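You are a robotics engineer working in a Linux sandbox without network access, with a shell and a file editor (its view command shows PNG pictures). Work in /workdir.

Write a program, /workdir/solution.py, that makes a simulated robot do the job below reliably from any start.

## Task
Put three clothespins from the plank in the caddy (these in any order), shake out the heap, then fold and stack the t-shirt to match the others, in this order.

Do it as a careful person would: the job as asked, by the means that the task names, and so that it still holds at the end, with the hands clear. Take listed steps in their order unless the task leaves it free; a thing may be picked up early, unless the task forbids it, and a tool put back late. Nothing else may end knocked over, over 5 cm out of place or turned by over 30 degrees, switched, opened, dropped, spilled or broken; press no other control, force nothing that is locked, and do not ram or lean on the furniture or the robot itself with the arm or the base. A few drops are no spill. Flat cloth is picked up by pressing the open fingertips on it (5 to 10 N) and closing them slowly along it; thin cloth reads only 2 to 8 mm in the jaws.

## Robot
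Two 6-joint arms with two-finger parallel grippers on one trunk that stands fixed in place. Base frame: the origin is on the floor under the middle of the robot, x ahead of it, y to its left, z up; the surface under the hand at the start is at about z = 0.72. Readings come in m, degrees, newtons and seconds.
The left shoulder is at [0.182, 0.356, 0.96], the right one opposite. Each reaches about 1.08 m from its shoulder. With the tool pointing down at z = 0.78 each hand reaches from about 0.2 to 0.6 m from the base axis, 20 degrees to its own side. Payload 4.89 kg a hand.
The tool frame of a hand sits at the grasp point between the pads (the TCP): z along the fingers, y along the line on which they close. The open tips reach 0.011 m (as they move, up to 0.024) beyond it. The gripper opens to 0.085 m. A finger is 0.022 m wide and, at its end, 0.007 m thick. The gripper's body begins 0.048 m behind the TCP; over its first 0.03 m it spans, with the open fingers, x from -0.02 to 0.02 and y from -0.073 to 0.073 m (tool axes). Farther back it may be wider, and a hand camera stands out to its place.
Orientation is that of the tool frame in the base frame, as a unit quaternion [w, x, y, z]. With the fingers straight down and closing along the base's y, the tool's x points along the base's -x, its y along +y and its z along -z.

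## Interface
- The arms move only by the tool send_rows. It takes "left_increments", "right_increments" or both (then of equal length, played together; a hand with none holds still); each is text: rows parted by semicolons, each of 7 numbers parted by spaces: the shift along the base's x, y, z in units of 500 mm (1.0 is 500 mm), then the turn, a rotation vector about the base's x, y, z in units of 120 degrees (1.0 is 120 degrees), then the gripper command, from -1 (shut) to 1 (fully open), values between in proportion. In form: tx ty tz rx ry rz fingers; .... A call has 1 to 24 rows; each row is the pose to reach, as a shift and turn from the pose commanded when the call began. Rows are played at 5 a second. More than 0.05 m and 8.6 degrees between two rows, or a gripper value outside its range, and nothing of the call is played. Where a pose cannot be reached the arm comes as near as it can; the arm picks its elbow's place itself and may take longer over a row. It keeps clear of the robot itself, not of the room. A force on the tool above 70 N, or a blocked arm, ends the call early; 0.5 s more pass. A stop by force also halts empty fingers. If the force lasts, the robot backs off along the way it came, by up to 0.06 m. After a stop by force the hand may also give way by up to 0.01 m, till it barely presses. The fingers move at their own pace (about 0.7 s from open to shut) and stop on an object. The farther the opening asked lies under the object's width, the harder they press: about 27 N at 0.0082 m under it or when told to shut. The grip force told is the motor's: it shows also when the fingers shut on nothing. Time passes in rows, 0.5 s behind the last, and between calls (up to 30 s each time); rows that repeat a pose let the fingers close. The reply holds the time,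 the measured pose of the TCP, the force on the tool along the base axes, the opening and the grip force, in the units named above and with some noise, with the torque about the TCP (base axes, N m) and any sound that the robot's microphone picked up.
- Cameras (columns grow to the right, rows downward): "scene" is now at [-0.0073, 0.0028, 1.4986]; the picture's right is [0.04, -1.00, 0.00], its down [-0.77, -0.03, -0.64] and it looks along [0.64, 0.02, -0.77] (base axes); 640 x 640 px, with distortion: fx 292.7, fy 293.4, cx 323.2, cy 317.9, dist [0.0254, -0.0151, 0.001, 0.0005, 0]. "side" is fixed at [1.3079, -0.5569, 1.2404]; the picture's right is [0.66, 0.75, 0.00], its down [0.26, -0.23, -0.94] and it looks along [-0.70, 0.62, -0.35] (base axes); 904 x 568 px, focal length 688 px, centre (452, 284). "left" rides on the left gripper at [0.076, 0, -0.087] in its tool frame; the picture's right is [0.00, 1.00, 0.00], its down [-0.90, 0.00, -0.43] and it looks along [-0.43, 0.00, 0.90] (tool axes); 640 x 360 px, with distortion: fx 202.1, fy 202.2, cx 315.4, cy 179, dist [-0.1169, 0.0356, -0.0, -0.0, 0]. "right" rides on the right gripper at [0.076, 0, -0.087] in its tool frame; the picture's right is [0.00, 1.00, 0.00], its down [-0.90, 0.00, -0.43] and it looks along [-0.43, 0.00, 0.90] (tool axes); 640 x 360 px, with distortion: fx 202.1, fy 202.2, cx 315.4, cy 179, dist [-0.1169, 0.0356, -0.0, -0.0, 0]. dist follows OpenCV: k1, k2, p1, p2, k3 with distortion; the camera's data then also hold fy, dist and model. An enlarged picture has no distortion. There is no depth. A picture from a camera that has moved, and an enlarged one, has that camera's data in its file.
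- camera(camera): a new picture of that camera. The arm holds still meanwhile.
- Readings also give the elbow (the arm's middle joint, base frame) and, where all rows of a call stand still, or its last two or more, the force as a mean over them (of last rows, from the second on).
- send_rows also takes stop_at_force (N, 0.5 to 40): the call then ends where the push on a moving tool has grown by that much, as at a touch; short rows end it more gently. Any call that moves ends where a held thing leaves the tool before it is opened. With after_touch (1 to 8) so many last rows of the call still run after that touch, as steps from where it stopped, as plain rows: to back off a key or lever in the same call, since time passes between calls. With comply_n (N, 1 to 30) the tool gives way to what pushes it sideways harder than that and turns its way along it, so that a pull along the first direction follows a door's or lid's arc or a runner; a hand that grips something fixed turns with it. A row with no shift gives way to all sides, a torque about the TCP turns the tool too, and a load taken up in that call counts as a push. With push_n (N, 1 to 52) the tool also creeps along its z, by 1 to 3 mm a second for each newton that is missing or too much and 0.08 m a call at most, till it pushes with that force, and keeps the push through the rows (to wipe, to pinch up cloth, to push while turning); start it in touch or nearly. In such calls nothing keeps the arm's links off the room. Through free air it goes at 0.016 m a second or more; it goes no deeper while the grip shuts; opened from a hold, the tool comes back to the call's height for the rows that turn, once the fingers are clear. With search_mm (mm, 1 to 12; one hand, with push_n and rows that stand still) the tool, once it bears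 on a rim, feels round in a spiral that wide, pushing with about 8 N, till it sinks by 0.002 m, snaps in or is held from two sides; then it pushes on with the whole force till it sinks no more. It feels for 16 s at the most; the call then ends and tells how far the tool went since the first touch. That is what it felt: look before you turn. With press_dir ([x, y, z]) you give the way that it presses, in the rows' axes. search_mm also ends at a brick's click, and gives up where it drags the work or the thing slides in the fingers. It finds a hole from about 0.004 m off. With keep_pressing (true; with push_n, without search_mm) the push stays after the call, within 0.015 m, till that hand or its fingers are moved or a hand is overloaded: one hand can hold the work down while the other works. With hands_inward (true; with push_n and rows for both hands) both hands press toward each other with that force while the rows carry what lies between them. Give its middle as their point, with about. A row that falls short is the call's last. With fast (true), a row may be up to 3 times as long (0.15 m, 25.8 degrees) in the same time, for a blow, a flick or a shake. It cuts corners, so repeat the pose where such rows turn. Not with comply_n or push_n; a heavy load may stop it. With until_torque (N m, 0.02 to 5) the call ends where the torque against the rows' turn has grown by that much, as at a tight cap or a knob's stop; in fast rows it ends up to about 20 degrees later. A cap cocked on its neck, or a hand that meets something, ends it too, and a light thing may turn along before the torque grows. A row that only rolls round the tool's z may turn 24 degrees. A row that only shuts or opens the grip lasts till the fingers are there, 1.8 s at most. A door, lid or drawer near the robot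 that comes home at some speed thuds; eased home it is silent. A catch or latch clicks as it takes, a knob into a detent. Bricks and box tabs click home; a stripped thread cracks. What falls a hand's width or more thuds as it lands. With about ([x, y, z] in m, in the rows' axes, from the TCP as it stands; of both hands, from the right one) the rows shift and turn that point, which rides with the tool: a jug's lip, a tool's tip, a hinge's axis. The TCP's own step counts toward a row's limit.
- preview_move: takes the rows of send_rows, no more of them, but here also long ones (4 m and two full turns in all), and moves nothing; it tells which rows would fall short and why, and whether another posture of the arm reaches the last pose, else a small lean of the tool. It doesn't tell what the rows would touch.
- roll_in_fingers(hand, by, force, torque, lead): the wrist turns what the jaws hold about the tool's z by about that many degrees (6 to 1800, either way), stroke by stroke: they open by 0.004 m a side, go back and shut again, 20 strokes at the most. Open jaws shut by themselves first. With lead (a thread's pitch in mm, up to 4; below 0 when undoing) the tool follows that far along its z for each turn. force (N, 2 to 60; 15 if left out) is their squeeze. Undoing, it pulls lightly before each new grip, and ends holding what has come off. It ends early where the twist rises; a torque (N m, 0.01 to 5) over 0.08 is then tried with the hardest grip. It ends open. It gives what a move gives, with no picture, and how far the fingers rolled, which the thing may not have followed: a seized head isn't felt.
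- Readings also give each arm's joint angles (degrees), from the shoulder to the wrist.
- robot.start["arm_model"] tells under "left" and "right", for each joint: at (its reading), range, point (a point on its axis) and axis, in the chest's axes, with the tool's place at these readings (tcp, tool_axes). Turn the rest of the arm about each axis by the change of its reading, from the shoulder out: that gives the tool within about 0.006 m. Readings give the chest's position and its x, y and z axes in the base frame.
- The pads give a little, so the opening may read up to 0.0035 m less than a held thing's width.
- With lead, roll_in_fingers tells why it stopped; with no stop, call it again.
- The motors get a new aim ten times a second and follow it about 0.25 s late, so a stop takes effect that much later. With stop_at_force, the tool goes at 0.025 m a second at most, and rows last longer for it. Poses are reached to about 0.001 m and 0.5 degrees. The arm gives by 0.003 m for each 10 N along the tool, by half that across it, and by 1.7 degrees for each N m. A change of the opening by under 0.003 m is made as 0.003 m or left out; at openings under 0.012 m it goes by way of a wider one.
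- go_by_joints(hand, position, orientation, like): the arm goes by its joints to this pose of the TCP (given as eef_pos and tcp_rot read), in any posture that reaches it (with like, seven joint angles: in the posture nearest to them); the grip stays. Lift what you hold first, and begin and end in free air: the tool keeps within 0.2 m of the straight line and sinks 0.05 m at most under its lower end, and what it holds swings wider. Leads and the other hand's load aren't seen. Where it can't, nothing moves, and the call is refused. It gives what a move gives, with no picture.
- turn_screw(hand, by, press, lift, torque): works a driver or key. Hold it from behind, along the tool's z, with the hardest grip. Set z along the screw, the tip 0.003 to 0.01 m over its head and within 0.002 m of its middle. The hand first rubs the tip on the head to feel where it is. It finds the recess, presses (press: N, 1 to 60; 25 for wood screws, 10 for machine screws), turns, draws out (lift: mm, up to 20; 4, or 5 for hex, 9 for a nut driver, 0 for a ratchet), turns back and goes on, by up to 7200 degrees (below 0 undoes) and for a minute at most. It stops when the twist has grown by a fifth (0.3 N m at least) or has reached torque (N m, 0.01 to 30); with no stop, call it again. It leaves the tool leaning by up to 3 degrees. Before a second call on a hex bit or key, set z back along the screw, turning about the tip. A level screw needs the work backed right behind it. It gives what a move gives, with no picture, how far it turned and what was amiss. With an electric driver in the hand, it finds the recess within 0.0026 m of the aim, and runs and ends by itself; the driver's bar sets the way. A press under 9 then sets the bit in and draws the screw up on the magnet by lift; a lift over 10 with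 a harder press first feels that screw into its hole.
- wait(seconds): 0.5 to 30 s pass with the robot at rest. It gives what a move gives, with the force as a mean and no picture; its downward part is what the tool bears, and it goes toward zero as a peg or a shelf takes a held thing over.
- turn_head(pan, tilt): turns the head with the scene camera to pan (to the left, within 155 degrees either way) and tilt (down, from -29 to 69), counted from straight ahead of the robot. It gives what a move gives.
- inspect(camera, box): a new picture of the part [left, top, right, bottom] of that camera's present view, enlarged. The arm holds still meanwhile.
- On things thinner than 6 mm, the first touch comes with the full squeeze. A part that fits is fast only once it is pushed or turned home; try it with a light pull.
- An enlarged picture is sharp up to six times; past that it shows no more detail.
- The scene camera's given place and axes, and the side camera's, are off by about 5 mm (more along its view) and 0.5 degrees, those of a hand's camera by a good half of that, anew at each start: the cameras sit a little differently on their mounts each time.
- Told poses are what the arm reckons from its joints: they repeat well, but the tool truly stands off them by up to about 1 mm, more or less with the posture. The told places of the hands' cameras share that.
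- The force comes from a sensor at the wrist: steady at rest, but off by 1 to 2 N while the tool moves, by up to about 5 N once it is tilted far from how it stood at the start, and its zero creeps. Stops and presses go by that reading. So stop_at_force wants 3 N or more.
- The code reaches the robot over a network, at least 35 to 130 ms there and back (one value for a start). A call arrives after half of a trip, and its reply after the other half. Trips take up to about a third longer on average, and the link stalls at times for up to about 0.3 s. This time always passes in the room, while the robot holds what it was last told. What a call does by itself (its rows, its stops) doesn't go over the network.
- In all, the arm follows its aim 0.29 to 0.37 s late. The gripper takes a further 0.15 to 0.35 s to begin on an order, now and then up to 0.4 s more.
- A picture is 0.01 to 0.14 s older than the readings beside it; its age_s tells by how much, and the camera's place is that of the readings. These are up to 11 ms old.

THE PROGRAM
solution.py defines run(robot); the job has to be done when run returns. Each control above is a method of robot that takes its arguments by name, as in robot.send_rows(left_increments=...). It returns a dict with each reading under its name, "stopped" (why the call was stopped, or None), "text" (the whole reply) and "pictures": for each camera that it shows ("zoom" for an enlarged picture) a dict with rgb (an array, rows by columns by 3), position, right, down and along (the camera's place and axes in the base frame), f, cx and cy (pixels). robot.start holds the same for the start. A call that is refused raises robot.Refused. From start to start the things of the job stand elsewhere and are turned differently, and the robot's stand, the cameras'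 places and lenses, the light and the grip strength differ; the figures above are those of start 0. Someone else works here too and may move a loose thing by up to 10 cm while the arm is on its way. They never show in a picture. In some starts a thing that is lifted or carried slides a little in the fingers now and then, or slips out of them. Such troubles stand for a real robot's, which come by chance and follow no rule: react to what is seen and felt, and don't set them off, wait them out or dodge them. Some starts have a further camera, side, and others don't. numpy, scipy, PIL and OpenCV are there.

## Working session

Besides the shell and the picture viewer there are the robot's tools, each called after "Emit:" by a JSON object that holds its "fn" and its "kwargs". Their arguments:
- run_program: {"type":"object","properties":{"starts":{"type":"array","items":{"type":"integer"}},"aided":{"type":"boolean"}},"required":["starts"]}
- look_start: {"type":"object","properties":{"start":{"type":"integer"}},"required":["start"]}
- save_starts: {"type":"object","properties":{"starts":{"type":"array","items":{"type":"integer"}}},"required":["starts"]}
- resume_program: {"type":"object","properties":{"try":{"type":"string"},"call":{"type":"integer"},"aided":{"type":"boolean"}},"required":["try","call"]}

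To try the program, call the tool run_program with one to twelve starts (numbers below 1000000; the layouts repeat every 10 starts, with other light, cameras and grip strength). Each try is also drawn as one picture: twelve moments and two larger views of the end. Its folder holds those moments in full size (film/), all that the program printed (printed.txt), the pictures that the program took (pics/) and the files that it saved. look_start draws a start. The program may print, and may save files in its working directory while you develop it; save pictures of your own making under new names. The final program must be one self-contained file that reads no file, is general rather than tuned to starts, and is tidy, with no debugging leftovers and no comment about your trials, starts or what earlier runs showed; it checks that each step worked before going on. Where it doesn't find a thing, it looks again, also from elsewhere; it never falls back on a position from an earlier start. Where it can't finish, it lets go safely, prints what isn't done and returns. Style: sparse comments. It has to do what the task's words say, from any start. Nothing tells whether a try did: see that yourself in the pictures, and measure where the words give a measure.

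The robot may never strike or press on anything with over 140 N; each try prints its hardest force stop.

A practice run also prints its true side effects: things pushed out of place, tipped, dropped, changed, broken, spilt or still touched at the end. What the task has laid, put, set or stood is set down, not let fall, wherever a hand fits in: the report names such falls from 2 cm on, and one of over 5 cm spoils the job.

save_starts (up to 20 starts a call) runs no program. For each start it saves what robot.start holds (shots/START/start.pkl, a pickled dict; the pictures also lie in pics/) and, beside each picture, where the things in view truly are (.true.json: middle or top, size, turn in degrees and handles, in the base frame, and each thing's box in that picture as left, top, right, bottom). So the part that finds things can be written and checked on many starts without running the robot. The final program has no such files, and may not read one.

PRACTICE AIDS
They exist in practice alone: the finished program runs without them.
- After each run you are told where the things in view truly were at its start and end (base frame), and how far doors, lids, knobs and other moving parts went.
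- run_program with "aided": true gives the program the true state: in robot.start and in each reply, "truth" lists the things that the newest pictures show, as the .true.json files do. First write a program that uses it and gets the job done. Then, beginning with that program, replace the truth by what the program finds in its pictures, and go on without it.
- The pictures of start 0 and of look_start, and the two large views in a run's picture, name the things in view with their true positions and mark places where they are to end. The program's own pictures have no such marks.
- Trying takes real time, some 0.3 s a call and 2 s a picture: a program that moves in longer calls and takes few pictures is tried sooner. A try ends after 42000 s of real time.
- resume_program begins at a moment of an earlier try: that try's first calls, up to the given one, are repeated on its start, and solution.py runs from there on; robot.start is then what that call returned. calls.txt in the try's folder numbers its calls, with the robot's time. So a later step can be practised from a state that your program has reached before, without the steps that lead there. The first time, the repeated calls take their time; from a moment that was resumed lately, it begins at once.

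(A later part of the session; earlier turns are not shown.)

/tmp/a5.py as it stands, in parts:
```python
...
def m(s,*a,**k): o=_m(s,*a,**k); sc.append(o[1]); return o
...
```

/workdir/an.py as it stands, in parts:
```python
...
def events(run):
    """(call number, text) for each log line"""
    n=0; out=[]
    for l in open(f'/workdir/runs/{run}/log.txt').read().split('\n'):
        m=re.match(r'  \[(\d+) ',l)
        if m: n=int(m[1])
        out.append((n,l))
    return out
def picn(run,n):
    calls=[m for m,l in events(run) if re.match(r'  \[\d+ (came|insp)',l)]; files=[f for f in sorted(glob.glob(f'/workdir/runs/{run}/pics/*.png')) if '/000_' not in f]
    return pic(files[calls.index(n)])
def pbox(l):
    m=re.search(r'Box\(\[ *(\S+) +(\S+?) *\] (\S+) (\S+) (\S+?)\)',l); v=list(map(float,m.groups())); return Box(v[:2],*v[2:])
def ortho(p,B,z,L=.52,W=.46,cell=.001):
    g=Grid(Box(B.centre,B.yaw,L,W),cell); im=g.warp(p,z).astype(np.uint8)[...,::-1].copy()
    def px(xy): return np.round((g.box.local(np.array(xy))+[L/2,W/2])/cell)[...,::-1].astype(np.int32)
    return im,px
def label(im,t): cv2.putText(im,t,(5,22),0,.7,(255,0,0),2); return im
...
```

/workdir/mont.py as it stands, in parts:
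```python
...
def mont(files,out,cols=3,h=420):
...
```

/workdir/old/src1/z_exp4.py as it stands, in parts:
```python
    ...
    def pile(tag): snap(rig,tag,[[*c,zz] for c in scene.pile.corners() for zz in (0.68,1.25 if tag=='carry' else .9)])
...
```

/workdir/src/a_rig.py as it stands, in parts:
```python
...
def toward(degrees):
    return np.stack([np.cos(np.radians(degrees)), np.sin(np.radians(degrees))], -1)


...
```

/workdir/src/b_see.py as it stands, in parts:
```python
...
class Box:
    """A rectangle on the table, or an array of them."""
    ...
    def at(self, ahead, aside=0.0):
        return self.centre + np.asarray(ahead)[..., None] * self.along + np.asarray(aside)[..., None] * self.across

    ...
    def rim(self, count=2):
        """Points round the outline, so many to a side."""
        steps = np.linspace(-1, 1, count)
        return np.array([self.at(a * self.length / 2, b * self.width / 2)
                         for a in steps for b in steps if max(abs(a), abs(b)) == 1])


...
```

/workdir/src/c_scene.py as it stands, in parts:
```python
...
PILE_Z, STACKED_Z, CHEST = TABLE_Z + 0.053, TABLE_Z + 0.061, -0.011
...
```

View /workdir/v/m.jpg

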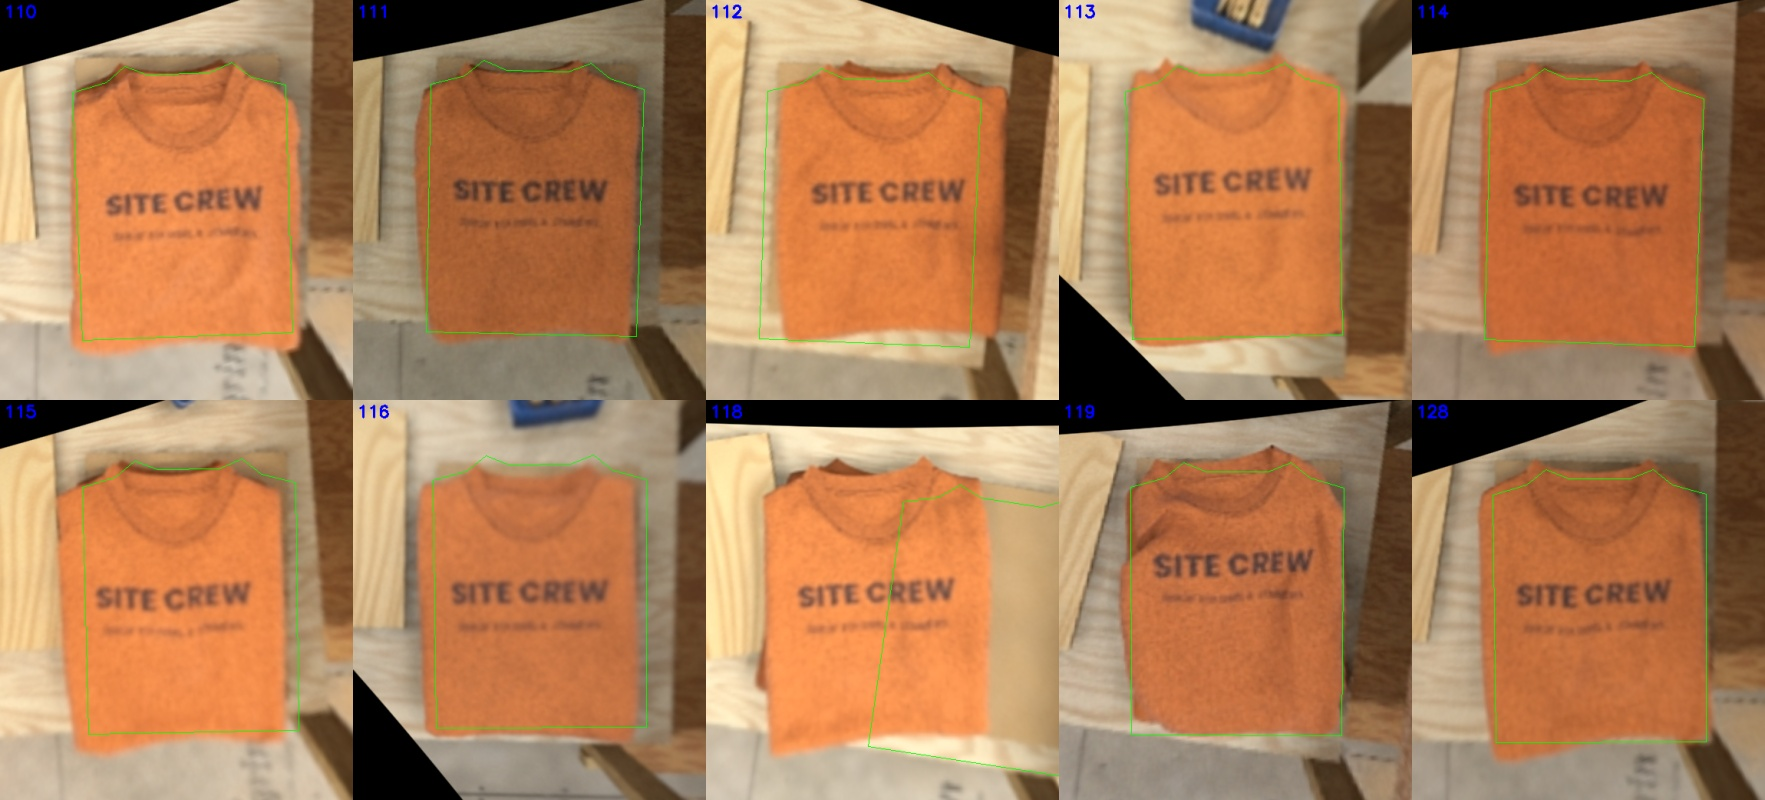

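```bash
cd /workdir; for k in 118 120; do echo == $k; sed -n '/> draw_out/,$p' runs/026_start$k/log.txt | grep -v "pushing_poses\|snap\|insp" | cut -c1-210 | awk '/> advance/{skip=1} /> push_home/{skip=0} !skip' | head -230; done
```

```text
== 118
> draw_out () 
> see_pile () 
  [135 send w8 t235.2+2.7] rows 6 l [0.824 0.68  1.185] F[-0.4  0.6  0.8] g0.0853/0
  [136 came w1 t237.9+0.0] left
< see_pile Box([0.909 0.711] 0.0 0.354 0.278)
> stroke ((-0.080, 0.070), 240.000, 0.000, 1.000, 0.175) 
  [137 send w19 t237.9+5.0] rows 4 l [0.829 0.781 0.817] F[-1.1  0.5  0.7] g0.0000/20
  [138 send w13 t242.9+1.9] rows 7 l [0.829 0.78  0.796] F[-0.1 -0.3  0.3] g0.0000/20 STOP stopped in row 5 (left hand): the force on the tool changed by as much as was asked; the commanded pose now lies on the
  [139 send w41 t244.8+4.0] rows 17 l [0.743 0.631 0.793] F[1.7 4.9 9.2] g0.0000/16
< stroke True
> see_pile () 
  [140 send w12 t248.8+1.7] rows 5 l [0.814 0.581 1.18 ] F[-0.8  0.1  0.6] g0.0853/0
  [141 came w2 t250.5+0.0] left
< see_pile Box([0.849 0.61 ] 4.5 0.354 0.278)
> stroke ((0.100, 0.070), 180.000, 0.000, 1.000, 0.125) 
  [142 send w15 t250.5+3.8] rows 4 l [0.941 0.686 0.817] F[-1.3 -0.1  0.6] g0.0000/20
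  [143 send w12 t254.3+2.0] rows 7 l [0.941 0.686 0.795] F[-1.2 -0.6  3.7] g0.0000/15 STOP stopped in row 5 (left hand): the force on the tool changed by as much as was asked; the commanded pose now lies on the
  [144 send w29 t256.3+3.3] rows 13 l [0.82  0.677 0.793] F[ 7.4  0.8 13.1] g0.0000/15
< stroke True
> see_pile () 
  [145 send w18 t259.6+1.6] rows 5 l [0.738 0.588 1.176] F[-0.7 -0.2  0.6] g0.0847/0
  [146 came w4 t261.2+0.0] left
< see_pile Box([0.739 0.59 ] 12.2 0.354 0.278)
> stroke ((-0.090, 0.145), -90.000, 0.000, 0.000, 0.150) 
  [147 send w12 t261.2+3.4] rows 7 l [0.613 0.751 0.829] F[0.1 0.3 1.6] g0.0853/0
  [148 send w17 t264.6+4.3] rows 9 l [0.613 0.751 0.738] F[-0.2  0.2  1. ] g0.0847/0
  [149 send w65 t268.9+7.9] rows 12 l [0.646 0.575 0.748] F[-2.2  3.3 -0.1] g0.0847/0
  [150 send w12 t276.8+1.6] rows 5 l [0.631 0.593 0.887] F[-0.4 -0.4  0.6] g0.0847/0
< stroke True
> see_pile () 
  [151 send w8 t278.4+2.0] rows 6 l [0.81  0.509 1.185] F[-0.5  0.3  0.4] g0.0847/0
  [152 came w2 t280.4+0.0] left
  [153 send w4 t280.4+1.3] rows 1 l [0.803 0.443 1.184] F[-0.6  0.   0.4] g0.0847/0
  [154 came w1 t281.7+0.0] left
< see_pile Box([0.796 0.443] 20.3 0.354 0.278)
> stroke ((0.120, -0.145), 90.000, -22.000, 0.000, 0.072) 
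  [155 send w9 t281.7+2.7] rows 5 l [0.971 0.311 0.845] F[-0.5  1.   1. ] g0.0853/0
  [156 send w13 t284.4+4.3] rows 9 l [0.971 0.31  0.756] F[-0.6 -0.1  1.5] g0.0853/0
  [157 send w16 t288.7+3.3] rows 6 l [0.965 0.365 0.754] F[-1.3  0.2  1. ] g0.0853/0 STOP stopped in row 4 (left hand): the force on the tool changed by as much as was asked; the commanded pose now lies on the 
  [158 send w21 t292.0+2.8] rows 6 l [0.966 0.411 0.762] F[-0.3 -3.4  1.4] g0.0853/1
  [159 send w10 t294.8+1.8] rows 5 l [0.979 0.392 0.886] F[-1.1  0.3  0.8] g0.0853/0
< stroke True
> see_pile () 
  [160 send w5 t296.6+1.4] rows 3 l [0.782 0.461 1.185] F[-0.7  0.4  1.2] g0.0853/0
  [161 came w1 t298.0+0.0] left
< see_pile Box([0.778 0.444] 37.2 0.354 0.278)
> stroke ((0.182, 0.085), 180.000, -22.000, 0.000, 0.084) 
  [162 send w10 t298.0+2.4] rows 4 l [0.903 0.647 0.842] F[-0.8  0.6  1.3] g0.0847/0
  [163 send w19 t300.4+4.2] rows 9 l [0.904 0.646 0.754] F[0.3 0.3 3.3] g0.0853/1
  [164 send w22 t304.6+2.9] rows 7 l [0.864 0.625 0.753] F[-1.   0.3  0.8] g0.0853/0 STOP stopped in row 3 (left hand): the force on the tool changed by as much as was asked; the commanded pose now lies on the 
  [165 send w17 t307.5+2.5] rows 8 l [0.837 0.619 0.76 ] F[-0.3  0.4  1.8] g0.0853/1 STOP stopped in row 6 (left hand): the force on the tool changed by as much as was asked; the commanded pose now lies on the 
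  [166 send w7 t310.0+1.6] rows 5 l [0.854 0.636 0.887] F[0.  0.8 1.1] g0.0853/0
< stroke False
> see_pile () 
  [167 send w6 t311.6+1.5] rows 3 l [0.784 0.445 1.184] F[-0.8 -0.3  0.7] g0.0853/0
  [168 came w2 t313.1+0.0] left
  [169 send w5 t313.1+1.4] rows 1 l [0.732 0.422 1.182] F[ 0.3 -0.2  0. ] g0.0847/0
  [170 came w1 t314.5+0.0] left
< see_pile Box([0.725 0.42 ] 38.7 0.354 0.278)
> stroke ((-0.090, 0.145), -90.000, -22.000, 0.000, 0.041) 
  [171 send w11 t314.5+2.6] rows 5 l [0.538 0.508 0.827] F[-1.   0.3  1.1] g0.0853/0
  [172 send w14 t317.1+4.2] rows 9 l [0.539 0.508 0.737] F[-1.3  0.6  0.4] g0.0847/0
  [173 send w24 t321.3+3.5] rows 4 l [0.568 0.446 0.737] F[-2.   1.1  0.8] g0.0847/0
  [174 send w8 t324.8+1.6] rows 5 l [0.548 0.463 0.886] F[-1.4  0.4 -0.1] g0.0853/0
< stroke True
> see_pile () 
  [175 send w4 t326.4+1.3] rows 3 l [0.749 0.407 1.183] F[-1.3 -0.3  0.9] g0.0853/0
  [176 came w1 t327.7+0.0] left
< see_pile Box([0.763 0.401] 50.8 0.354 0.278)
< advance False
> push_home () 
> see_pile () {z: 0.781}
  [198 send w8 t360.8+2.1] rows 1 l [0.769 0.401 1.183] F[-0.8  0.   0.4] g0.0853/0
  [199 came w2 t362.9+0.0] left
< see_pile Box([0.774 0.402] 50.0 0.354 0.278)
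> stroke ((-0.188, -0.030), 1.000, 22.000, 0.000, 0.175) 
  [200 send w11 t362.9+2.9] rows 5 l [0.649 0.206 0.827] F[-1.1  0.1  1.3] g0.0853/0
  [201 send w19 t365.8+4.2] rows 9 l [0.649 0.205 0.737] F[-0.3 -0.1  0.4] g0.0853/0
  [202 send w715 t370.0+9.1] rows 13 l [0.716 0.398 0.751] F[-1.7 -1.8 -0.5] g0.0853/0
  [203 send w52 t379.1+1.6] rows 5 l [0.695 0.384 0.886] F[-0.6  0.7  0.2] g0.0853/0
< stroke True
> see_pile () {z: 0.781}
  [204 send w5 t380.7+1.5] rows 3 l [0.83  0.532 1.183] F[-1.  -0.5 -0.6] g0.0853/0
  [205 came w2 t382.2+0.0] left
  [206 send w4 t382.2+1.4] rows 1 l [0.845 0.49  1.183] F[-0.7 -0.2  0.9] g0.0853/0
  [207 came w1 t383.6+0.0] left
< see_pile Box([0.901 0.497] 19.1 0.354 0.278)
> stroke ((-0.045, -0.145), 90.000, 0.000, 0.000, 0.175) 
  [208 send w10 t383.6+3.3] rows 5 l [0.92  0.306 0.842] F[-0.6 -0.7  0.7] g0.0853/0
  [209 send w16 t386.9+5.1] rows 9 l [0.92  0.305 0.752] F[-0.6 -0.9  0.3] g0.0853/0
  [210 send w109 t392.0+3.1] rows 13 l [0.902 0.352 0.751] F[-2.7 -2.2  1.3] g0.0853/0 STOP stopped in row 4 (left hand): the force on the tool changed by as much as was asked; the commanded pose now lies on th
  [211 send w90 t395.1+1.5] rows 13 l [0.902 0.355 0.759] F[-0.4  0.8  0.8] g0.0853/0 STOP stopped in row 4 (left hand): the force on the tool changed by as much as was asked; the commanded pose now lies on the
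  [212 send w85 t396.6+1.7] rows 5 l [0.909 0.331 0.886] F[-0.8 -0.6  0.2] g0.0853/0
< stroke False
> see_pile () {z: 0.781}
  [213 send w7 t398.3+1.8] rows 5 l [0.843 0.493 1.185] F[-1.   0.9  0.2] g0.0853/0
  [214 came w2 t400.1+0.0] left
< see_pile Box([0.899 0.513] 14.6 0.354 0.278)
> stroke ((-0.090, -0.145), 90.000, 0.000, 0.000, 0.150) 
  [215 send w9 t400.1+2.5] rows 6 l [0.859 0.308 0.841] F[-0.2 -0.9  0.5] g0.0853/0
  [216 send w22 t402.6+4.3] rows 9 l [0.859 0.308 0.752] F[-0.7 -0.1  0.6] g0.0853/0
  [217 send w273 t406.9+3.3] rows 12 l [0.843 0.362 0.752] F[-0.7 -1.   0.5] g0.0853/0 STOP stopped in row 4 (left hand): the force on the tool changed by as much as was asked; the commanded pose now lies on th
  [218 send w254 t410.2+1.7] rows 12 l [0.842 0.371 0.76 ] F[-1.5  0.2 -0.1] g0.0853/0 STOP stopped in row 5 (left hand): the force on the tool changed by as much as was asked; the commanded pose now lies on th
  [219 send w44 t411.9+1.7] rows 5 l [0.846 0.346 0.886] F[-1.1  0.1 -0.4] g0.0853/0
< stroke False
> see_pile () {z: 0.781}
  [220 send w9 t413.6+2.5] rows 5 l [0.842 0.505 1.183] F[-1.9  0.2  0. ] g0.0853/0
  [221 came w3 t416.1+0.0] left
< see_pile Box([0.896 0.552] 8.6 0.354 0.278)
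> stroke ((0.060, -0.145), 90.000, 22.000, 0.000, 0.141) 
  [222 send w8 t416.1+2.5] rows 6 l [0.98  0.372 0.847] F[-1.4 -0.3  0.2] g0.0853/0
  [223 send w21 t418.6+5.1] rows 9 l [0.98  0.375 0.757] F[-0.8  0.7  1.1] g0.0853/0
  [224 send w53 t423.7+1.4] rows 11 l [0.979 0.382 0.758] F[-0.1 -0.3  0.1] g0.0853/0 STOP stopped in row 1 (left hand): the force on the tool changed by as much as was asked; the commanded pose now lies on the
  [225 send w66 t425.1+1.8] rows 14 l [0.975 0.389 0.764] F[-0.2 -0.3  0.3] g0.0853/0 STOP stopped in row 4 (left hand): the force on the tool changed by as much as was asked; the commanded pose now lies on the
  [226 send w13 t426.9+1.6] rows 5 l [0.978 0.364 0.887] F[-0.4  0.1  0. ] g0.0853/0
< stroke False
> see_pile () {z: 0.781}
  [227 send w6 t428.5+1.7] rows 5 l [0.839 0.543 1.183] F[-1.3  0.8 -0.6] g0.0853/0
  [228 came w2 t430.2+0.0] left
< see_pile Box([0.899 0.542] 10.1 0.354 0.278)
> stroke ((0.000, -0.145), 90.000, 0.000, 0.000, 0.175) 
  [229 send w8 t430.2+2.6] rows 6 l [0.932 0.356 0.841] F[-0.9  0.7 -0.3] g0.0853/0
  [230 send w14 t432.8+4.2] rows 9 l [0.931 0.356 0.752] F[-0.7 -0.3  0.4] g0.0853/0
  [231 send w9 t437.0+1.9] rows 13 l [0.929 0.376 0.752] F[-0.6  0.7  0.5] g0.0853/0 STOP stopped in row 1 (left hand): the force on the tool changed by as much as was asked; the commanded pose now lies on the 
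  [232 send w39 t438.9+1.5] rows 15 l [0.928 0.379 0.76 ] F[-0.5  0.7  0.1] g0.0853/0 STOP stopped in row 4 (left hand): the force on the tool changed by as much as was asked; the commanded pose now lies on the
  [233 send w33 t440.4+1.7] rows 5 l [0.932 0.353 0.887] F[-1.1 -0.1 -0.2] g0.0853/0
< stroke False
> see_pile () {z: 0.781}
  [234 send w11 t442.1+2.4] rows 5 l [0.844 0.532 1.183] F[-1.1  0.5  0.8] g0.0853/0
  [235 came w2 t444.5+0.0] left
< see_pile Box([0.893 0.565] 8.6 0.354 0.278)
> stroke ((-0.183, -0.060), 8.000, 22.000, 0.000, 0.043) 
  [236 send w10 t444.5+3.2] rows 4 l [0.68  0.467 0.842] F[-1.5  1.2 -0.2] g0.0853/0
  [237 send w20 t447.7+4.2] rows 9 l [0.679 0.467 0.752] F[-1.1  1.2  0.4] g0.0853/0
  [238 send w90 t451.9+3.6] rows 4 l [0.735 0.499 0.753] F[-0.2  1.1  1.7] g0.0853/0 STOP stopped in row 4 (left hand): the force on the tool changed by as much as was asked; the commanded pose now lies on the 
  [239 send w44 t455.5+1.3] rows 3 l [0.741 0.502 0.759] F[-0.5 -0.2  0.2] g0.0853/0
  [240 send w37 t456.8+1.8] rows 5 l [0.717 0.497 0.887] F[-1.1  0.3  0.1] g0.0853/0
< stroke True
> see_pile () {z: 0.781}
  [241 send w5 t458.6+1.4] rows 3 l [0.854 0.57  1.183] F[-0.2  0.7 -0.4] g0.0853/0
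  [242 came w2 t460.0+0.0] left
  [243 send w6 t460.0+1.5] rows 2 l [0.782 0.555 1.303] F[-0.8  0.1  0. ] g0.0853/0
  [244 came w1 t461.5+0.0] left
  [245 send w5 t461.5+1.5] rows 2 l [0.835 0.544 1.184] F[-1.3 -0.5 -0.3] g0.0853/0
  [246 came w1 t463.0+0.0] left
  [247 send w6 t463.0+1.7] rows 2 l [0.715 0.525 1.365] F[-1.3  0.2  0.3] g0.0853/0
  [248 came w1 t464.7+0.0] left
  [249 send w5 t464.7+1.7] rows 2 l [0.84  0.544 1.183] F[-0.4  0.8 -0.7] g0.0853/0
  [250 came w1 t466.4+0.0] left
  [251 send w6 t466.4+1.8] rows 3 l [0.653 0.512 1.424] F[-1.1 -0.1  0.8] g0.0853/0
  [252 came w1 t468.2+0.0] left
  [253 send w11 t468.2+2.6] rows 3 l [0.835 0.541 1.185] F[-0.7  1.1  0.4] g0.0853/0
  [254 came w1 t470.8+0.0] left
! see_pile the pile is not in sight
! push_home the pile is not in sight
! do the pile is not in sight
> push_home () 
> see_pile () {z: 0.781}
  [257 send w7 t470.8+2.3] rows 1 l [0.854 0.569 1.184] F[-0.6  0.1  0.4] g0.0853/0
  [258 came w1 t473.1+0.0] left
  [259 send w9 t473.1+1.4] rows 2 l [0.782 0.555 1.304] F[-0.4  0.3  0. ] g0.0853/0
  [260 came w2 t474.5+0.0] left
  [261 send w6 t474.5+1.7] rows 2 l [0.835 0.544 1.184] F[-0.9  0.3  0.5] g0.0853/0
  [262 came w1 t476.2+0.0] left
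  [263 send w7 t476.2+1.6] rows 2 l [0.716 0.524 1.364] F[-1.1  0.4 -0.2] g0.0853/0
  [264 came w1 t477.8+0.0] left
  [265 send w5 t477.8+1.5] rows 2 l [0.839 0.54  1.185] F[-2.4 -0.5  1.4] g0.0853/0
  [266 came w1 t479.3+0.0] left
  [267 send w8 t479.3+1.7] rows 3 l [0.655 0.511 1.423] F[-0.2  1.   0. ] g0.0853/0
  [268 came w1 t481.0+0.0] left
  [269 send w5 t481.0+1.7] rows 3 l [0.836 0.54  1.185] F[-1.1 -0.1  1. ] g0.0853/0
  [270 came w1 t482.7+0.0] left
! see_pile the pile is not in sight
! push_home the pile is not in sight
> straighten_plank () 
  [271 send w7 t482.7+1.5] rows 2 l [0.837 0.414 1.124] F[-0.8  0.7  1. ] g0.0853/0
  [272 came w1 t484.2+0.0] left
= find_plank (Box([0.865 0.343] 17.2 0.320 0.150), 0.583)
  [273 send w8 t484.2+2.4] rows 6 l [0.9   0.229 0.828] F[-1.2 -0.2  0.7] g0.0853/0
  [274 send w15 t486.6+4.2] rows 9 l [0.901 0.229 0.738] F[-0.8  0.2  0.2] g0.0853/0
  [275 send w92 t490.8+3.6] rows 6 l [0.865 0.28  0.738] F[-0.7  0.6 -0.5] g0.0853/0 STOP stopped in row 4 (left hand): the force on the tool changed by as much as was asked; the commanded pose now lies on the 
  [276 send w7 t494.4+1.7] rows 5 l [0.869 0.255 0.886] F[-0.7  0.7 -0.5] g0.0853/0
  [277 send w7 t496.1+1.7] rows 5 l [0.834 0.416 1.145] F[-0.7  0.7 -0.1] g0.0853/0
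  [278 came w1 t497.8+0.0] left
= find_plank (Box([0.85  0.373] 9.8 0.320 0.150), 0.507)
  [279 send w6 t497.8+2.4] rows 6 l [0.87  0.256 0.828] F[-1.4 -0.3 -0.1] g0.0853/0
  [280 send w17 t500.2+4.2] rows 9 l [0.87  0.256 0.739] F[-0.6  0.4  0.1] g0.0853/0
  [281 send w134 t504.4+4.5] rows 6 l [0.814 0.327 0.739] F[ 0.3 -3.2  1.7] g0.0856/0
  [282 send w7 t508.9+1.6] rows 5 l [0.811 0.303 0.887] F[-1.4 -0.3  0.1] g0.0853/0
  [283 send w5 t510.5+1.8] rows 5 l [0.822 0.417 1.164] F[-1.3  0.3 -0.6] g0.0853/0
  [284 came w1 t512.3+0.0] left
= find_plank (Box([0.833 0.42 ] -1.5 0.320 0.150), 0.496)
> move_caddy ([0.456 0.447], 0.008) 
> see_caddy () 
  [285 send w7 t512.3+2.9] rows 5 l [0.456 0.731 0.945] F[-1.8  0.8 -0.2] g0.0853/0
  [286 came w1 t515.2+0.0] left
< see_caddy Box([0.437 0.712] 75.0 0.135 0.135)
  [287 send w8 t515.2+2.2] rows 3 l [0.373 0.729 0.815] F[-0.8 -0.3  0.5] g0.0400/0
  [288 send w8 t517.4+2.4] rows 5 l [0.374 0.729 0.772] F[-0.5  0.7  0.3] g0.0400/0
  [289 send w13 t519.8+3.0] rows 6 l [0.374 0.729 0.771] F[-1.   1.   0.5] g0.0029/20
  [290 send w27 t522.8+5.5] rows 24 l [0.385 0.565 0.795] F[-1.2  0.7 -0.8] g0.0029/20
  [291 send w18 t528.3+3.2] rows 13 l [0.392 0.465 0.795] F[-1.5  0.  -1.1] g0.0029/21
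  [292 send w13 t531.5+2.1] rows 8 l [0.393 0.464 0.771] F[0.2 0.3 1. ] g0.0029/20 STOP stopped in row 7 (left hand): the force on the tool changed by as much as was asked; the commanded pose now lies on the ro
  [293 send w12 t533.6+2.6] rows 7 l [0.392 0.464 0.829] F[-0.7 -0.2 -0.1] g0.0299/0
> see_caddy () 
  [294 send w5 t536.2+1.7] rows 5 l [0.486 0.449 0.944] F[-1.6 -0.6  0. ] g0.0853/0
  [295 came w1 t537.9+0.0] left
< see_caddy Box([0.448 0.451] 75.0 0.135 0.135)
> count () 
> see_caddy () 
  [296 send w3 t537.9+1.0] rows 1 l [0.478 0.453 0.943] F[-0.7 -0.2 -0.1] g0.0853/0
  [297 came w1 t538.9+0.0] left
< see_caddy Box([0.453 0.449] 75.0 0.135 0.135)
< count 3
  [299 send w8 t538.9+1.8] rows 4 l [0.45  0.55  1.273] F[-0.8 -0.4  0.2] g0.0853/0 r [ 0.451 -0.549  1.275] F[ 0.6 -0.4  0.7] g0.0853/0
== 120
> draw_out () 
> see_pile () 
  [174 send w9 t367.1+2.0] rows 6 l [0.84  0.664 1.185] F[-0.4  0.6 -0.2] g0.0852/0
  [175 came w2 t369.1+0.0] left
< see_pile Box([0.926 0.691] 3.8 0.354 0.278)
> stroke ((-0.080, 0.070), 240.000, 0.000, 1.000, 0.150) 
  [176 send w13 t369.1+3.7] rows 4 l [0.841 0.756 0.817] F[0.8 0.1 0.5] g0.0000/19
  [177 send w10 t372.8+2.0] rows 7 l [0.842 0.756 0.797] F[-0.2  0.6  0.1] g0.0000/19 STOP stopped in row 5 (left hand): the force on the tool changed by as much as was asked; the commanded pose now lies on the
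  [178 send w32 t374.8+3.8] rows 15 l [0.777 0.624 0.794] F[2.  6.2 8.5] g0.0000/14
< stroke True
> see_pile () 
  [179 send w11 t378.6+1.9] rows 5 l [0.826 0.569 1.179] F[ 0.1  0.1 -0.8] g0.0852/0
  [180 came w1 t380.5+0.0] left
< see_pile Box([0.877 0.603] 21.4 0.354 0.278)
> stroke ((0.000, 0.000), 180.000, 0.000, 1.000, 0.100) 
  [181 send w13 t380.5+4.1] rows 4 l [0.878 0.604 0.818] F[ 0.3  0.1 -0.3] g0.0000/17
  [182 send w12 t384.6+2.2] rows 7 l [0.878 0.604 0.795] F[-0.8  0.5  2.9] g0.0000/14 STOP stopped in row 5 (left hand): the force on the tool changed by as much as was asked; the commanded pose now lies on the
  [183 send w24 t386.8+3.2] rows 12 l [0.785 0.568 0.794] F[6.4 2.8 9.5] g0.0000/14
< stroke True
> see_pile () 
  [184 send w10 t390.0+1.8] rows 5 l [0.787 0.567 1.179] F[-0.4  0.2 -0.4] g0.0852/0
  [185 came w4 t391.8+0.0] left
< see_pile Box([0.785 0.566] 19.1 0.354 0.278)
> stroke ((0.000, 0.145), -90.000, -22.000, 0.000, 0.150) 
  [186 send w9 t391.8+3.1] rows 6 l [0.725 0.741 0.842] F[0.4 0.3 0.5] g0.0852/0
  [187 send w12 t394.9+4.5] rows 9 l [0.725 0.742 0.752] F[-0.1  0.1  0.5] g0.0852/0
  [188 send w55 t399.4+8.0] rows 12 l [0.724 0.563 0.752] F[-2.1  4.6 -0.8] g0.0848/0
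  [189 send w9 t407.4+1.8] rows 5 l [0.708 0.582 0.887] F[-0.3  0.5 -1. ] g0.0852/0
< stroke True
> see_pile () 
  [190 send w7 t409.2+2.0] rows 6 l [0.816 0.44  1.184] F[ 0.9  0.4 -0.4] g0.0852/0
  [191 came w2 t411.2+0.0] left
< see_pile Box([0.798 0.41 ] 24.3 0.354 0.278)
> stroke ((0.120, -0.145), 90.000, 0.000, 0.000, 0.138) 
  [192 send w12 t411.2+2.9] rows 5 l [0.98  0.29  0.845] F[-0.1  0.2  0.3] g0.0852/0
  [193 send w16 t414.1+4.4] rows 9 l [0.98  0.29  0.755] F[-0.3  0.3 -0.3] g0.0852/0
  [194 send w16 t418.5+3.5] rows 11 l [0.959 0.344 0.752] F[-0.5  0.7 -0.1] g0.0848/0 STOP stopped in row 4 (left hand): the force on the tool changed by as much as was asked; the commanded pose now lies on the
  [195 send w30 t422.0+5.1] rows 11 l [0.926 0.43  0.762] F[0.4 0.1 1.3] g0.0852/0 STOP stopped in row 11 (left hand): the force on the tool changed by as much as was asked; the commanded pose now lies on the r
  [196 send w9 t427.1+1.8] rows 5 l [0.944 0.413 0.885] F[-0.1 -0.1 -1.1] g0.0852/0
< stroke False
> see_pile () 
  [197 send w5 t428.9+1.6] rows 3 l [0.804 0.41  1.185] F[ 0.3  0.4 -0.8] g0.0852/0
  [198 came w2 t430.5+0.0] left
  [199 send w7 t430.5+1.6] rows 1 l [0.734 0.407 1.184] F[ 1.   0.6 -0.1] g0.0852/0
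  [200 came w2 t432.1+0.0] left
  [201 send w7 t432.1+1.9] rows 2 l [0.688 0.408 1.334] F[-0.2  0.4 -0.6] g0.0852/0
  [202 came w2 t434.0+0.0] left
  [203 send w8 t434.0+1.7] rows 2 l [0.746 0.41  1.185] F[-0.1  0.8  0. ] g0.0852/0
  [204 came w2 t435.7+0.0] left
  [205 send w12 t435.7+2.7] rows 2 l [0.634 0.411 1.393] F[-0.6  0.7 -0.6] g0.0852/0
  [206 came w2 t438.4+0.0] left
  [207 send w7 t438.4+1.8] rows 2 l [0.755 0.413 1.183] F[-0.3  1.1 -0.1] g0.0848/0
  [208 came w2 t440.2+0.0] left
  [209 send w9 t440.2+2.0] rows 3 l [0.571 0.413 1.454] F[-0.8  0.7  0.1] g0.0852/0
  [210 came w2 t442.2+0.0] left
! see_pile the pile is not in sight
! draw_out the pile is not in sight
! advance the pile is not in sight
> put_down () 
  [211 send w11 t442.2+2.3] rows 4 l [0.554 0.409 1.559] F[-0.5  1.1 -1.9] g0.0852/0 r [ 0.449 -0.55   1.385] F[ 0.3  0.3 -1.2] g0.0852/0
  [212 send w12 t444.5+1.9] rows 5 l [0.451 0.549 1.274] F[ 0.5  0.5 -0.2] g0.0852/0 r [ 0.45  -0.55   1.274] F[ 0.2  0.4 -0.2] g0.0852/0
```

```bash
cd /workdir; cat > /tmp/p2.py <<'E'
exec(open('/workdir/an.py').read())
ims=[]
for k in sys.argv[2:]:
    run='%s_start%s'%(sys.argv[1],k); ev=events(run)
    home=[pbox(l) for n,l in ev if l.startswith('< see_pile')][0]; plank=[pbox(l) for n,l in ev if l.startswith('= find_plank')][1]; board=Box(home.at(-.008),home.yaw,.37,.3)
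    V=Box((home.centre+plank.centre)/2,180.); pile=home; on=False
    for i,(n,l) in enumerate(ev):
        if ' came ' in l: last=n
        if l.startswith('> draw_out'): on=True
        if on and (l.startswith('< see_pile') or l.startswith('! see_pile')):
            if l[0]=='<': pile=pbox(l)
            im,px=ortho(picn(run,last),V,PILE_Z-.015,.7,.8,.002)
            for b,c in ((board,(255,0,0)),(plank,(0,255,255)),(pile,(0,255,0))): cv2.polylines(im,[px(b.rim()[[0,1,3,2]])],True,c,1)
            ims.append(label(im,'%s %d'%(k,last)))
        if on and l.startswith('> stroke'):
            c=list(map(float,re.findall(r'-?\d+\.\d*',l))); p=pile.at(*c[:2]); cv2.arrowedLine(ims[-1],tuple(map(int,px(p))),tuple(map(int,px(p+c[5]*toward(pile.yaw+c[2]+c[3])))),(255,0,0) if not c[4] else (0,0,0),2)
mont(ims,'v/m.jpg',6,310)
E
python /tmp/p2.py 026 118 120
```

```text
(no output)
```

View /workdir/v/m.jpg

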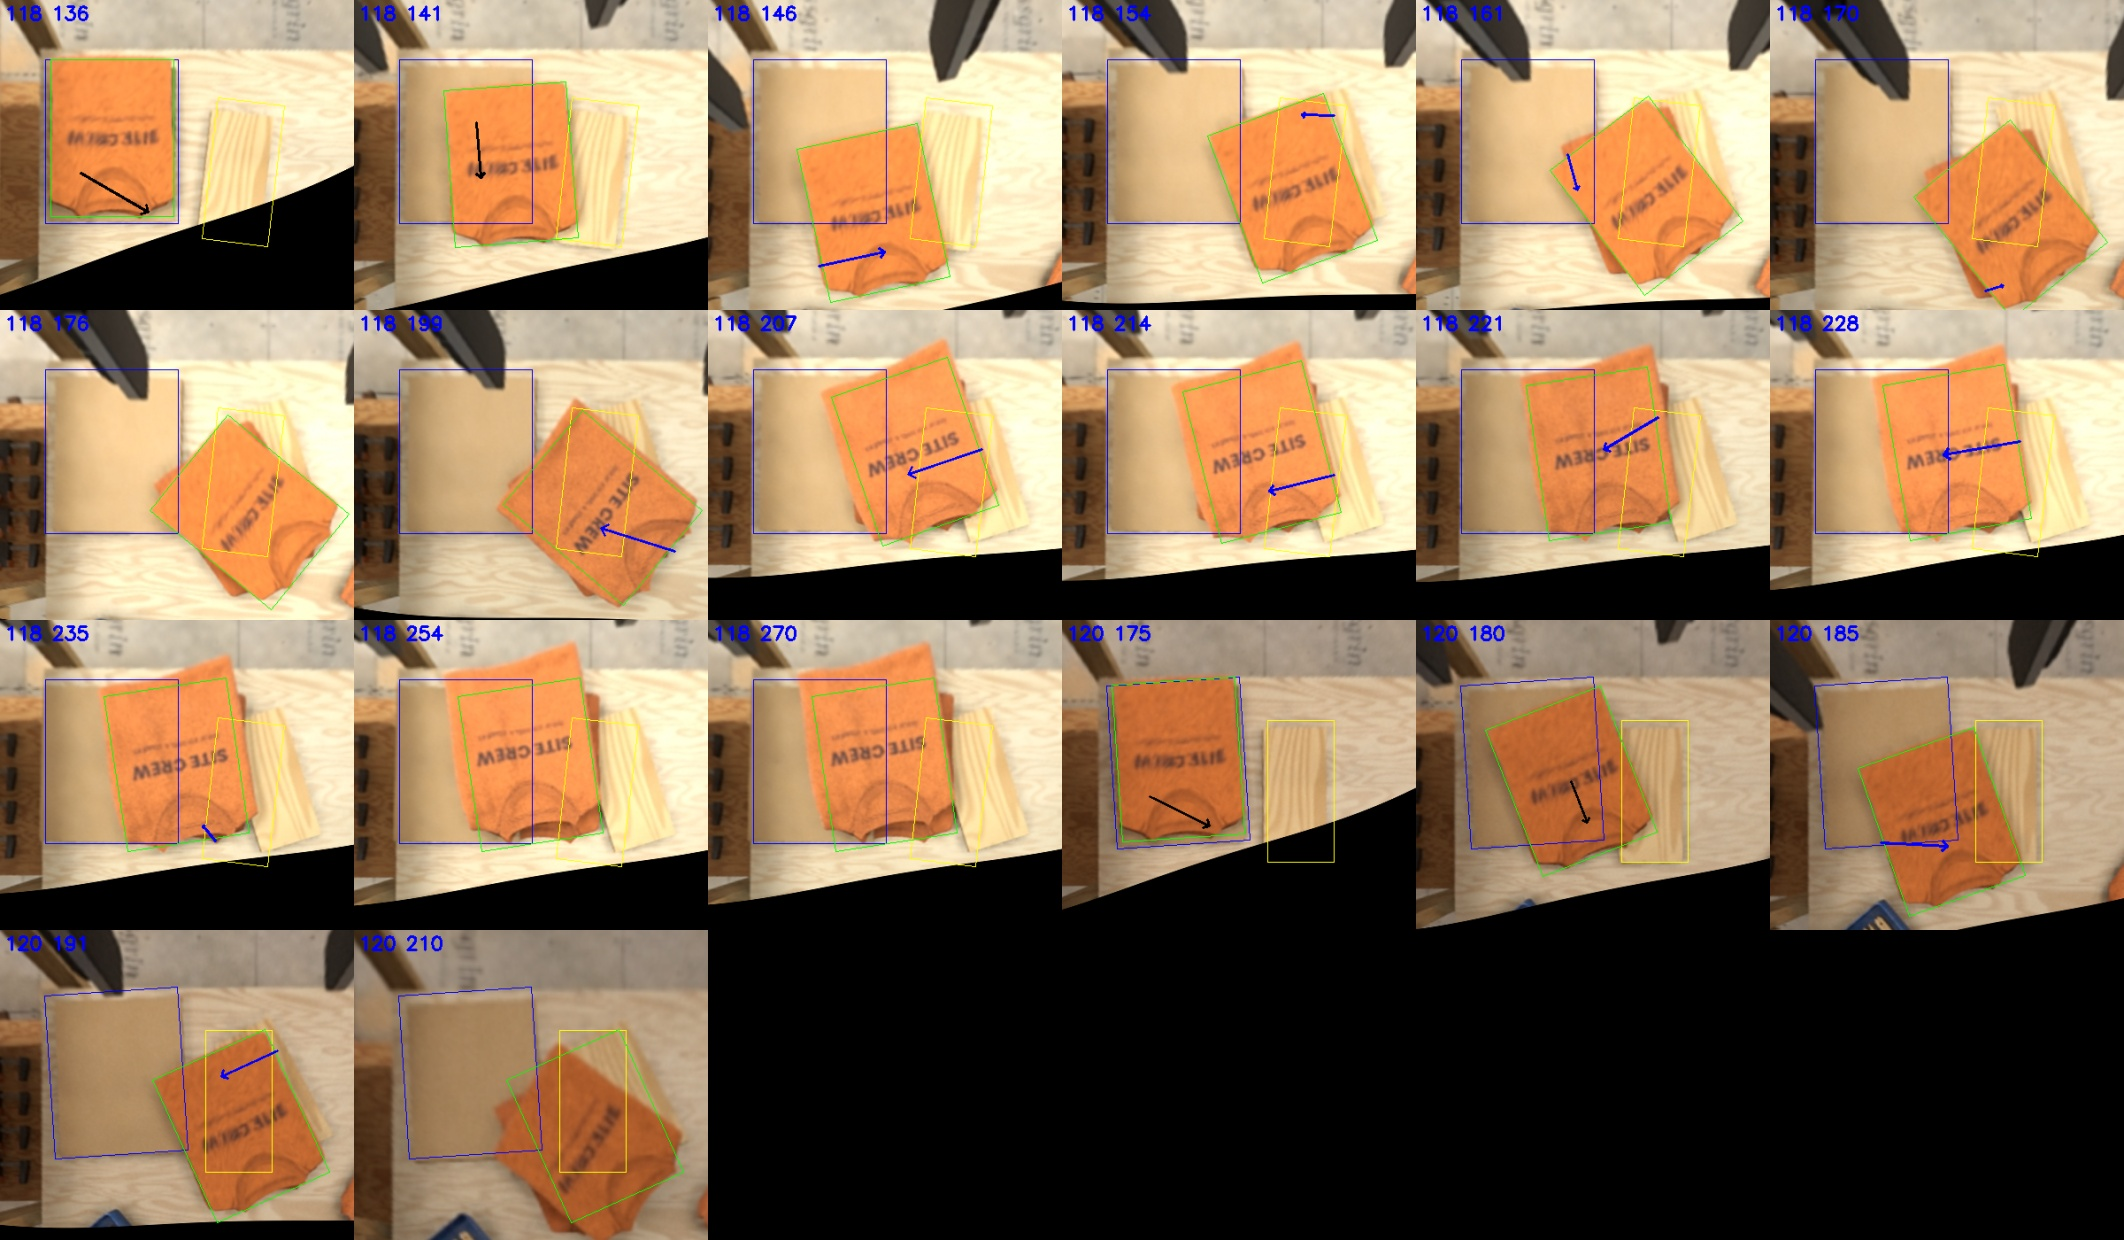

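```bash
cd /workdir; python /tmp/p2.py 026 110 128 112; for k in 110 111 112 113 114 115 116 118 119 120 128; do echo == $k $(grep "< work_place" runs/026_start$k/log.txt) home $(grep -m1 "< see_pile" runs/026_start$k/log.txt); sed -n '/> draw_out/,/> straighten/p' runs/026_start$k/log.txt | awk '/^> stroke/{s=$0; c=0} /^< stroke/{print s, "stops",c, $3} /STOP/{c++} /^> push_home/{print "home"}'; done
```

```text
== 110 < work_place Box([0.767 0.374] 53.0 0.354 0.278) home < see_pile Box([0.927 0.694] 3.0 0.354 0.278)
> stroke ((-0.080, 0.070), 240.000, 0.000, 1.000, 0.150)  stops 1 True
> stroke ((0.000, 0.000), 180.000, 0.000, 1.000, 0.100)  stops 1 True
> stroke ((0.000, 0.145), -90.000, -22.000, 0.000, 0.125)  stops 0 True
> stroke ((0.182, 0.085), 180.000, 0.000, 0.000, 0.128)  stops 0 True
home
> stroke ((-0.090, -0.145), 90.000, 0.000, 0.000, 0.175)  stops 0 True
> stroke ((-0.183, -0.060), 8.000, 22.000, 0.000, 0.175)  stops 1 True
> stroke ((-0.045, -0.145), 90.000, -22.000, 0.000, 0.125)  stops 0 True
> stroke ((-0.188, -0.030), 1.000, 0.000, 0.000, 0.034)  stops 0 True
> stroke ((-0.045, -0.145), 90.000, -22.000, 0.000, 0.020)  stops 0 True
== 111 < work_place Box([0.696 0.378] 54.2 0.354 0.278) home < see_pile Box([0.836 0.598] -0.8 0.354 0.278)
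> stroke ((-0.080, 0.070), 240.000, 0.000, 1.000, 0.150)  stops 1 True
> stroke ((-0.045, 0.145), -90.000, -22.000, 0.000, 0.075)  stops 0 True
> stroke ((0.182, 0.085), 180.000, 0.000, 0.000, 0.148)  stops 1 True
> stroke ((0.060, -0.145), 90.000, 22.000, 0.000, 0.057)  stops 0 True
home
> stroke ((-0.188, 0.030), -1.000, 22.000, 0.000, 0.100)  stops 0 True
> stroke ((-0.188, 0.030), -1.000, 22.000, 0.000, 0.100)  stops 0 True
> stroke ((-0.090, -0.145), 90.000, 0.000, 0.000, 0.125)  stops 0 True
== 112 < work_place Box([0.769 0.154] 38.0 0.354 0.278) home < see_pile Box([0.849 0.254] 3.0 0.354 0.278)
> stroke ((-0.080, 0.070), 240.000, 0.000, 1.000, 0.150)  stops 1 True
> stroke ((0.182, 0.085), 180.000, -22.000, 0.000, 0.077)  stops 0 False
> stroke ((0.060, -0.145), 90.000, -22.000, 0.000, 0.034)  stops 1 True
> stroke ((0.182, 0.043), 180.000, -22.000, 0.000, 0.061)  stops 0 False
> stroke ((-0.090, 0.145), -90.000, -22.000, 0.000, 0.043)  stops 0 True
home
> stroke ((-0.090, -0.145), 90.000, 0.000, 0.000, 0.175)  stops 0 True
> stroke ((-0.183, -0.060), 8.000, 22.000, 0.000, 0.035)  stops 0 True
== 113 < work_place Box([ 0.659 -0.512] -251.2 0.354 0.278) home < see_pile Box([ 0.499 -0.812] -176.2 0.354 0.278)
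> stroke ((0.100, 0.000), 270.000, 0.000, 1.000, 0.125)  stops 1 True
> stroke ((0.120, 0.145), -90.000, 0.000, 0.000, 0.175)  stops 0 True
> stroke ((-0.045, 0.145), -90.000, 22.000, 0.000, 0.175)  stops 0 True
> stroke ((-0.090, -0.145), 90.000, 22.000, 0.000, 0.073)  stops 0 True
> stroke ((-0.045, 0.145), -90.000, 22.000, 0.000, 0.065)  stops 0 True
home
> stroke ((0.060, -0.145), 90.000, 0.000, 0.000, 0.175)  stops 0 True
> stroke ((0.060, -0.145), 90.000, 0.000, 0.000, 0.175)  stops 2 False
> stroke ((0.120, -0.145), 90.000, -22.000, 0.000, 0.061)  stops 0 True
> stroke ((0.000, -0.145), 90.000, -22.000, 0.000, 0.024)  stops 0 True
== 114 < work_place Box([0.72 0.367] 50.8 0.354 0.278) home < see_pile Box([0.92 0.587] 0.8 0.354 0.278)
> stroke ((-0.080, 0.070), 240.000, 0.000, 1.000, 0.175)  stops 1 True
> stroke ((0.100, 0.070), 180.000, 0.000, 1.000, 0.075)  stops 1 True
> stroke ((0.120, -0.145), 90.000, -22.000, 0.000, 0.044)  stops 0 True
> stroke ((0.182, 0.043), 180.000, 0.000, 0.000, 0.139)  stops 0 True
home
> stroke ((-0.188, 0.030), -1.000, 22.000, 0.000, 0.100)  stops 0 True
> stroke ((-0.183, 0.060), -8.000, 0.000, 0.000, 0.150)  stops 0 True
> stroke ((-0.090, -0.145), 90.000, 0.000, 0.000, 0.150)  stops 0 True
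> stroke ((-0.090, -0.145), 90.000, 0.000, 0.000, 0.030)  stops 0 True
> stroke ((-0.183, -0.060), 8.000, 22.000, 0.000, 0.016)  stops 0 True
> stroke ((-0.090, -0.145), 90.000, 0.000, 0.000, 0.020)  stops 0 True
== 115 < work_place Box([0.732 0.374] 57.0 0.354 0.278) home < see_pile Box([0.932 0.634] -3.0 0.354 0.278)
> stroke ((0.000, 0.070), 240.000, 0.000, 1.000, 0.150)  stops 1 True
> stroke ((-0.090, 0.145), -90.000, 0.000, 0.000, 0.175)  stops 0 True
> stroke ((0.120, -0.145), 90.000, 0.000, 0.000, 0.175)  stops 1 True
> stroke ((0.182, 0.085), 180.000, 0.000, 0.000, 0.140)  stops 0 True
home
> stroke ((-0.188, 0.030), -1.000, 22.000, 0.000, 0.100)  stops 0 True
> stroke ((-0.183, 0.060), -8.000, 0.000, 0.000, 0.175)  stops 0 True
> stroke ((-0.045, -0.145), 90.000, 0.000, 0.000, 0.175)  stops 0 True
> stroke ((0.060, -0.145), 90.000, 22.000, 0.000, 0.021)  stops 0 True
== 116 < work_place Box([ 0.551 -0.584] -253.5 0.354 0.278) home < see_pile Box([ 0.471 -0.884] -178.5 0.354 0.278)
> stroke ((0.100, 0.070), 270.000, 0.000, 1.000, 0.150)  stops 1 True
> stroke ((0.060, 0.145), -90.000, 0.000, 0.000, 0.175)  stops 0 True
> stroke ((0.000, 0.145), -90.000, 22.000, 0.000, 0.122)  stops 0 True
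> stroke ((-0.090, -0.145), 90.000, 0.000, 0.000, 0.103)  stops 0 True
> stroke ((-0.188, 0.000), 0.000, 22.000, 0.000, 0.024)  stops 0 True
home
> stroke ((0.120, -0.145), 90.000, 0.000, 0.000, 0.175)  stops 0 True
> stroke ((0.060, -0.145), 90.000, 0.000, 0.000, 0.175)  stops 2 False
> stroke ((0.120, -0.145), 90.000, 0.000, 0.000, 0.150)  stops 0 True
> stroke ((0.120, -0.145), 90.000, 22.000, 0.000, 0.027)  stops 0 True
== 118 < work_place Box([0.728 0.412] 55.0 0.354 0.278) home < see_pile Box([0.908 0.712] 0.0 0.354 0.278)
> stroke ((-0.080, 0.070), 240.000, 0.000, 1.000, 0.175)  stops 1 True
> stroke ((0.100, 0.070), 180.000, 0.000, 1.000, 0.125)  stops 1 True
> stroke ((-0.090, 0.145), -90.000, 0.000, 0.000, 0.150)  stops 0 True
> stroke ((0.120, -0.145), 90.000, -22.000, 0.000, 0.072)  stops 1 True
> stroke ((0.182, 0.085), 180.000, -22.000, 0.000, 0.084)  stops 2 False
> stroke ((-0.090, 0.145), -90.000, -22.000, 0.000, 0.041)  stops 0 True
home
> stroke ((-0.188, -0.030), 1.000, 22.000, 0.000, 0.175)  stops 0 True
> stroke ((-0.045, -0.145), 90.000, 0.000, 0.000, 0.175)  stops 2 False
> stroke ((-0.090, -0.145), 90.000, 0.000, 0.000, 0.150)  stops 2 False
> stroke ((0.060, -0.145), 90.000, 22.000, 0.000, 0.141)  stops 2 False
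> stroke ((0.000, -0.145), 90.000, 0.000, 0.000, 0.175)  stops 2 False
> stroke ((-0.183, -0.060), 8.000, 22.000, 0.000, 0.043)  stops 1 True
home
== 119 < work_place Box([0.691 0.401] 57.5 0.354 0.278) home < see_pile Box([0.811 0.601] 7.5 0.354 0.278)
> stroke ((-0.080, 0.070), 240.000, 0.000, 1.000, 0.175)  stops 1 True
> stroke ((0.182, 0.085), 180.000, 0.000, 0.000, 0.175)  stops 0 True
home
> stroke ((-0.188, 0.000), 0.000, 22.000, 0.000, 0.125)  stops 0 True
> stroke ((-0.183, 0.060), -8.000, 22.000, 0.000, 0.100)  stops 0 True
> stroke ((-0.045, -0.145), 90.000, 0.000, 0.000, 0.083)  stops 0 True
> stroke ((-0.090, -0.145), 90.000, 0.000, 0.000, 0.029)  stops 0 True
== 120 < work_place Box([0.766 0.372] 53.8 0.354 0.278) home < see_pile Box([0.926 0.692] 3.8 0.354 0.278)
> stroke ((-0.080, 0.070), 240.000, 0.000, 1.000, 0.150)  stops 1 True
> stroke ((0.000, 0.000), 180.000, 0.000, 1.000, 0.100)  stops 1 True
> stroke ((0.000, 0.145), -90.000, -22.000, 0.000, 0.150)  stops 0 True
> stroke ((0.120, -0.145), 90.000, 0.000, 0.000, 0.138)  stops 2 False
== 128 < work_place Box([0.735 0.41 ] 55.8 0.354 0.278) home < see_pile Box([0.915 0.71 ] 0.8 0.354 0.278)
> stroke ((-0.080, 0.070), 240.000, 0.000, 1.000, 0.175)  stops 1 True
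> stroke ((0.000, 0.145), -90.000, -22.000, 0.000, 0.150)  stops 0 True
> stroke ((0.000, -0.145), 90.000, -22.000, 0.000, 0.100)  stops 2 False
> stroke ((0.182, 0.085), 180.000, 22.000, 0.000, 0.146)  stops 2 False
> stroke ((0.060, -0.145), 90.000, 0.000, 0.000, 0.050)  stops 0 True
> stroke ((0.182, -0.043), -180.000, -22.000, 0.000, 0.047)  stops 1 True
home
> stroke ((-0.183, -0.060), 8.000, 22.000, 0.000, 0.175)  stops 0 True
> stroke ((-0.090, -0.145), 90.000, 0.000, 0.000, 0.125)  stops 0 True
> stroke ((-0.183, -0.060), 8.000, 22.000, 0.000, 0.124)  stops 0 True
> stroke ((-0.090, -0.145), 90.000, -22.000, 0.000, 0.070)  stops 0 True
```

View /workdir/v/m.jpg

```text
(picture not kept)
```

```bash
cd /workdir; python - <<'E'
import sys; sys.argv=['x']
exec(open('/workdir/an.py').read())
run='026_start112'; ev=events(run)
for n,l in ev:
    if ' came ' in l: last=n
    if l.startswith('< see_pile'): fin=(last,pbox(l))
n,B=fin
im,px=ortho(picn(run,n),B,PILE_Z+.02,.52,.46,.0007)
ims=[im]+[cv2.imread(f) for f in sorted(glob.glob('runs/026_start112/d*_pile_*.jpg'))]
mont(ims,'v/m.jpg',3,650)
E
```

```text
(no output)
```

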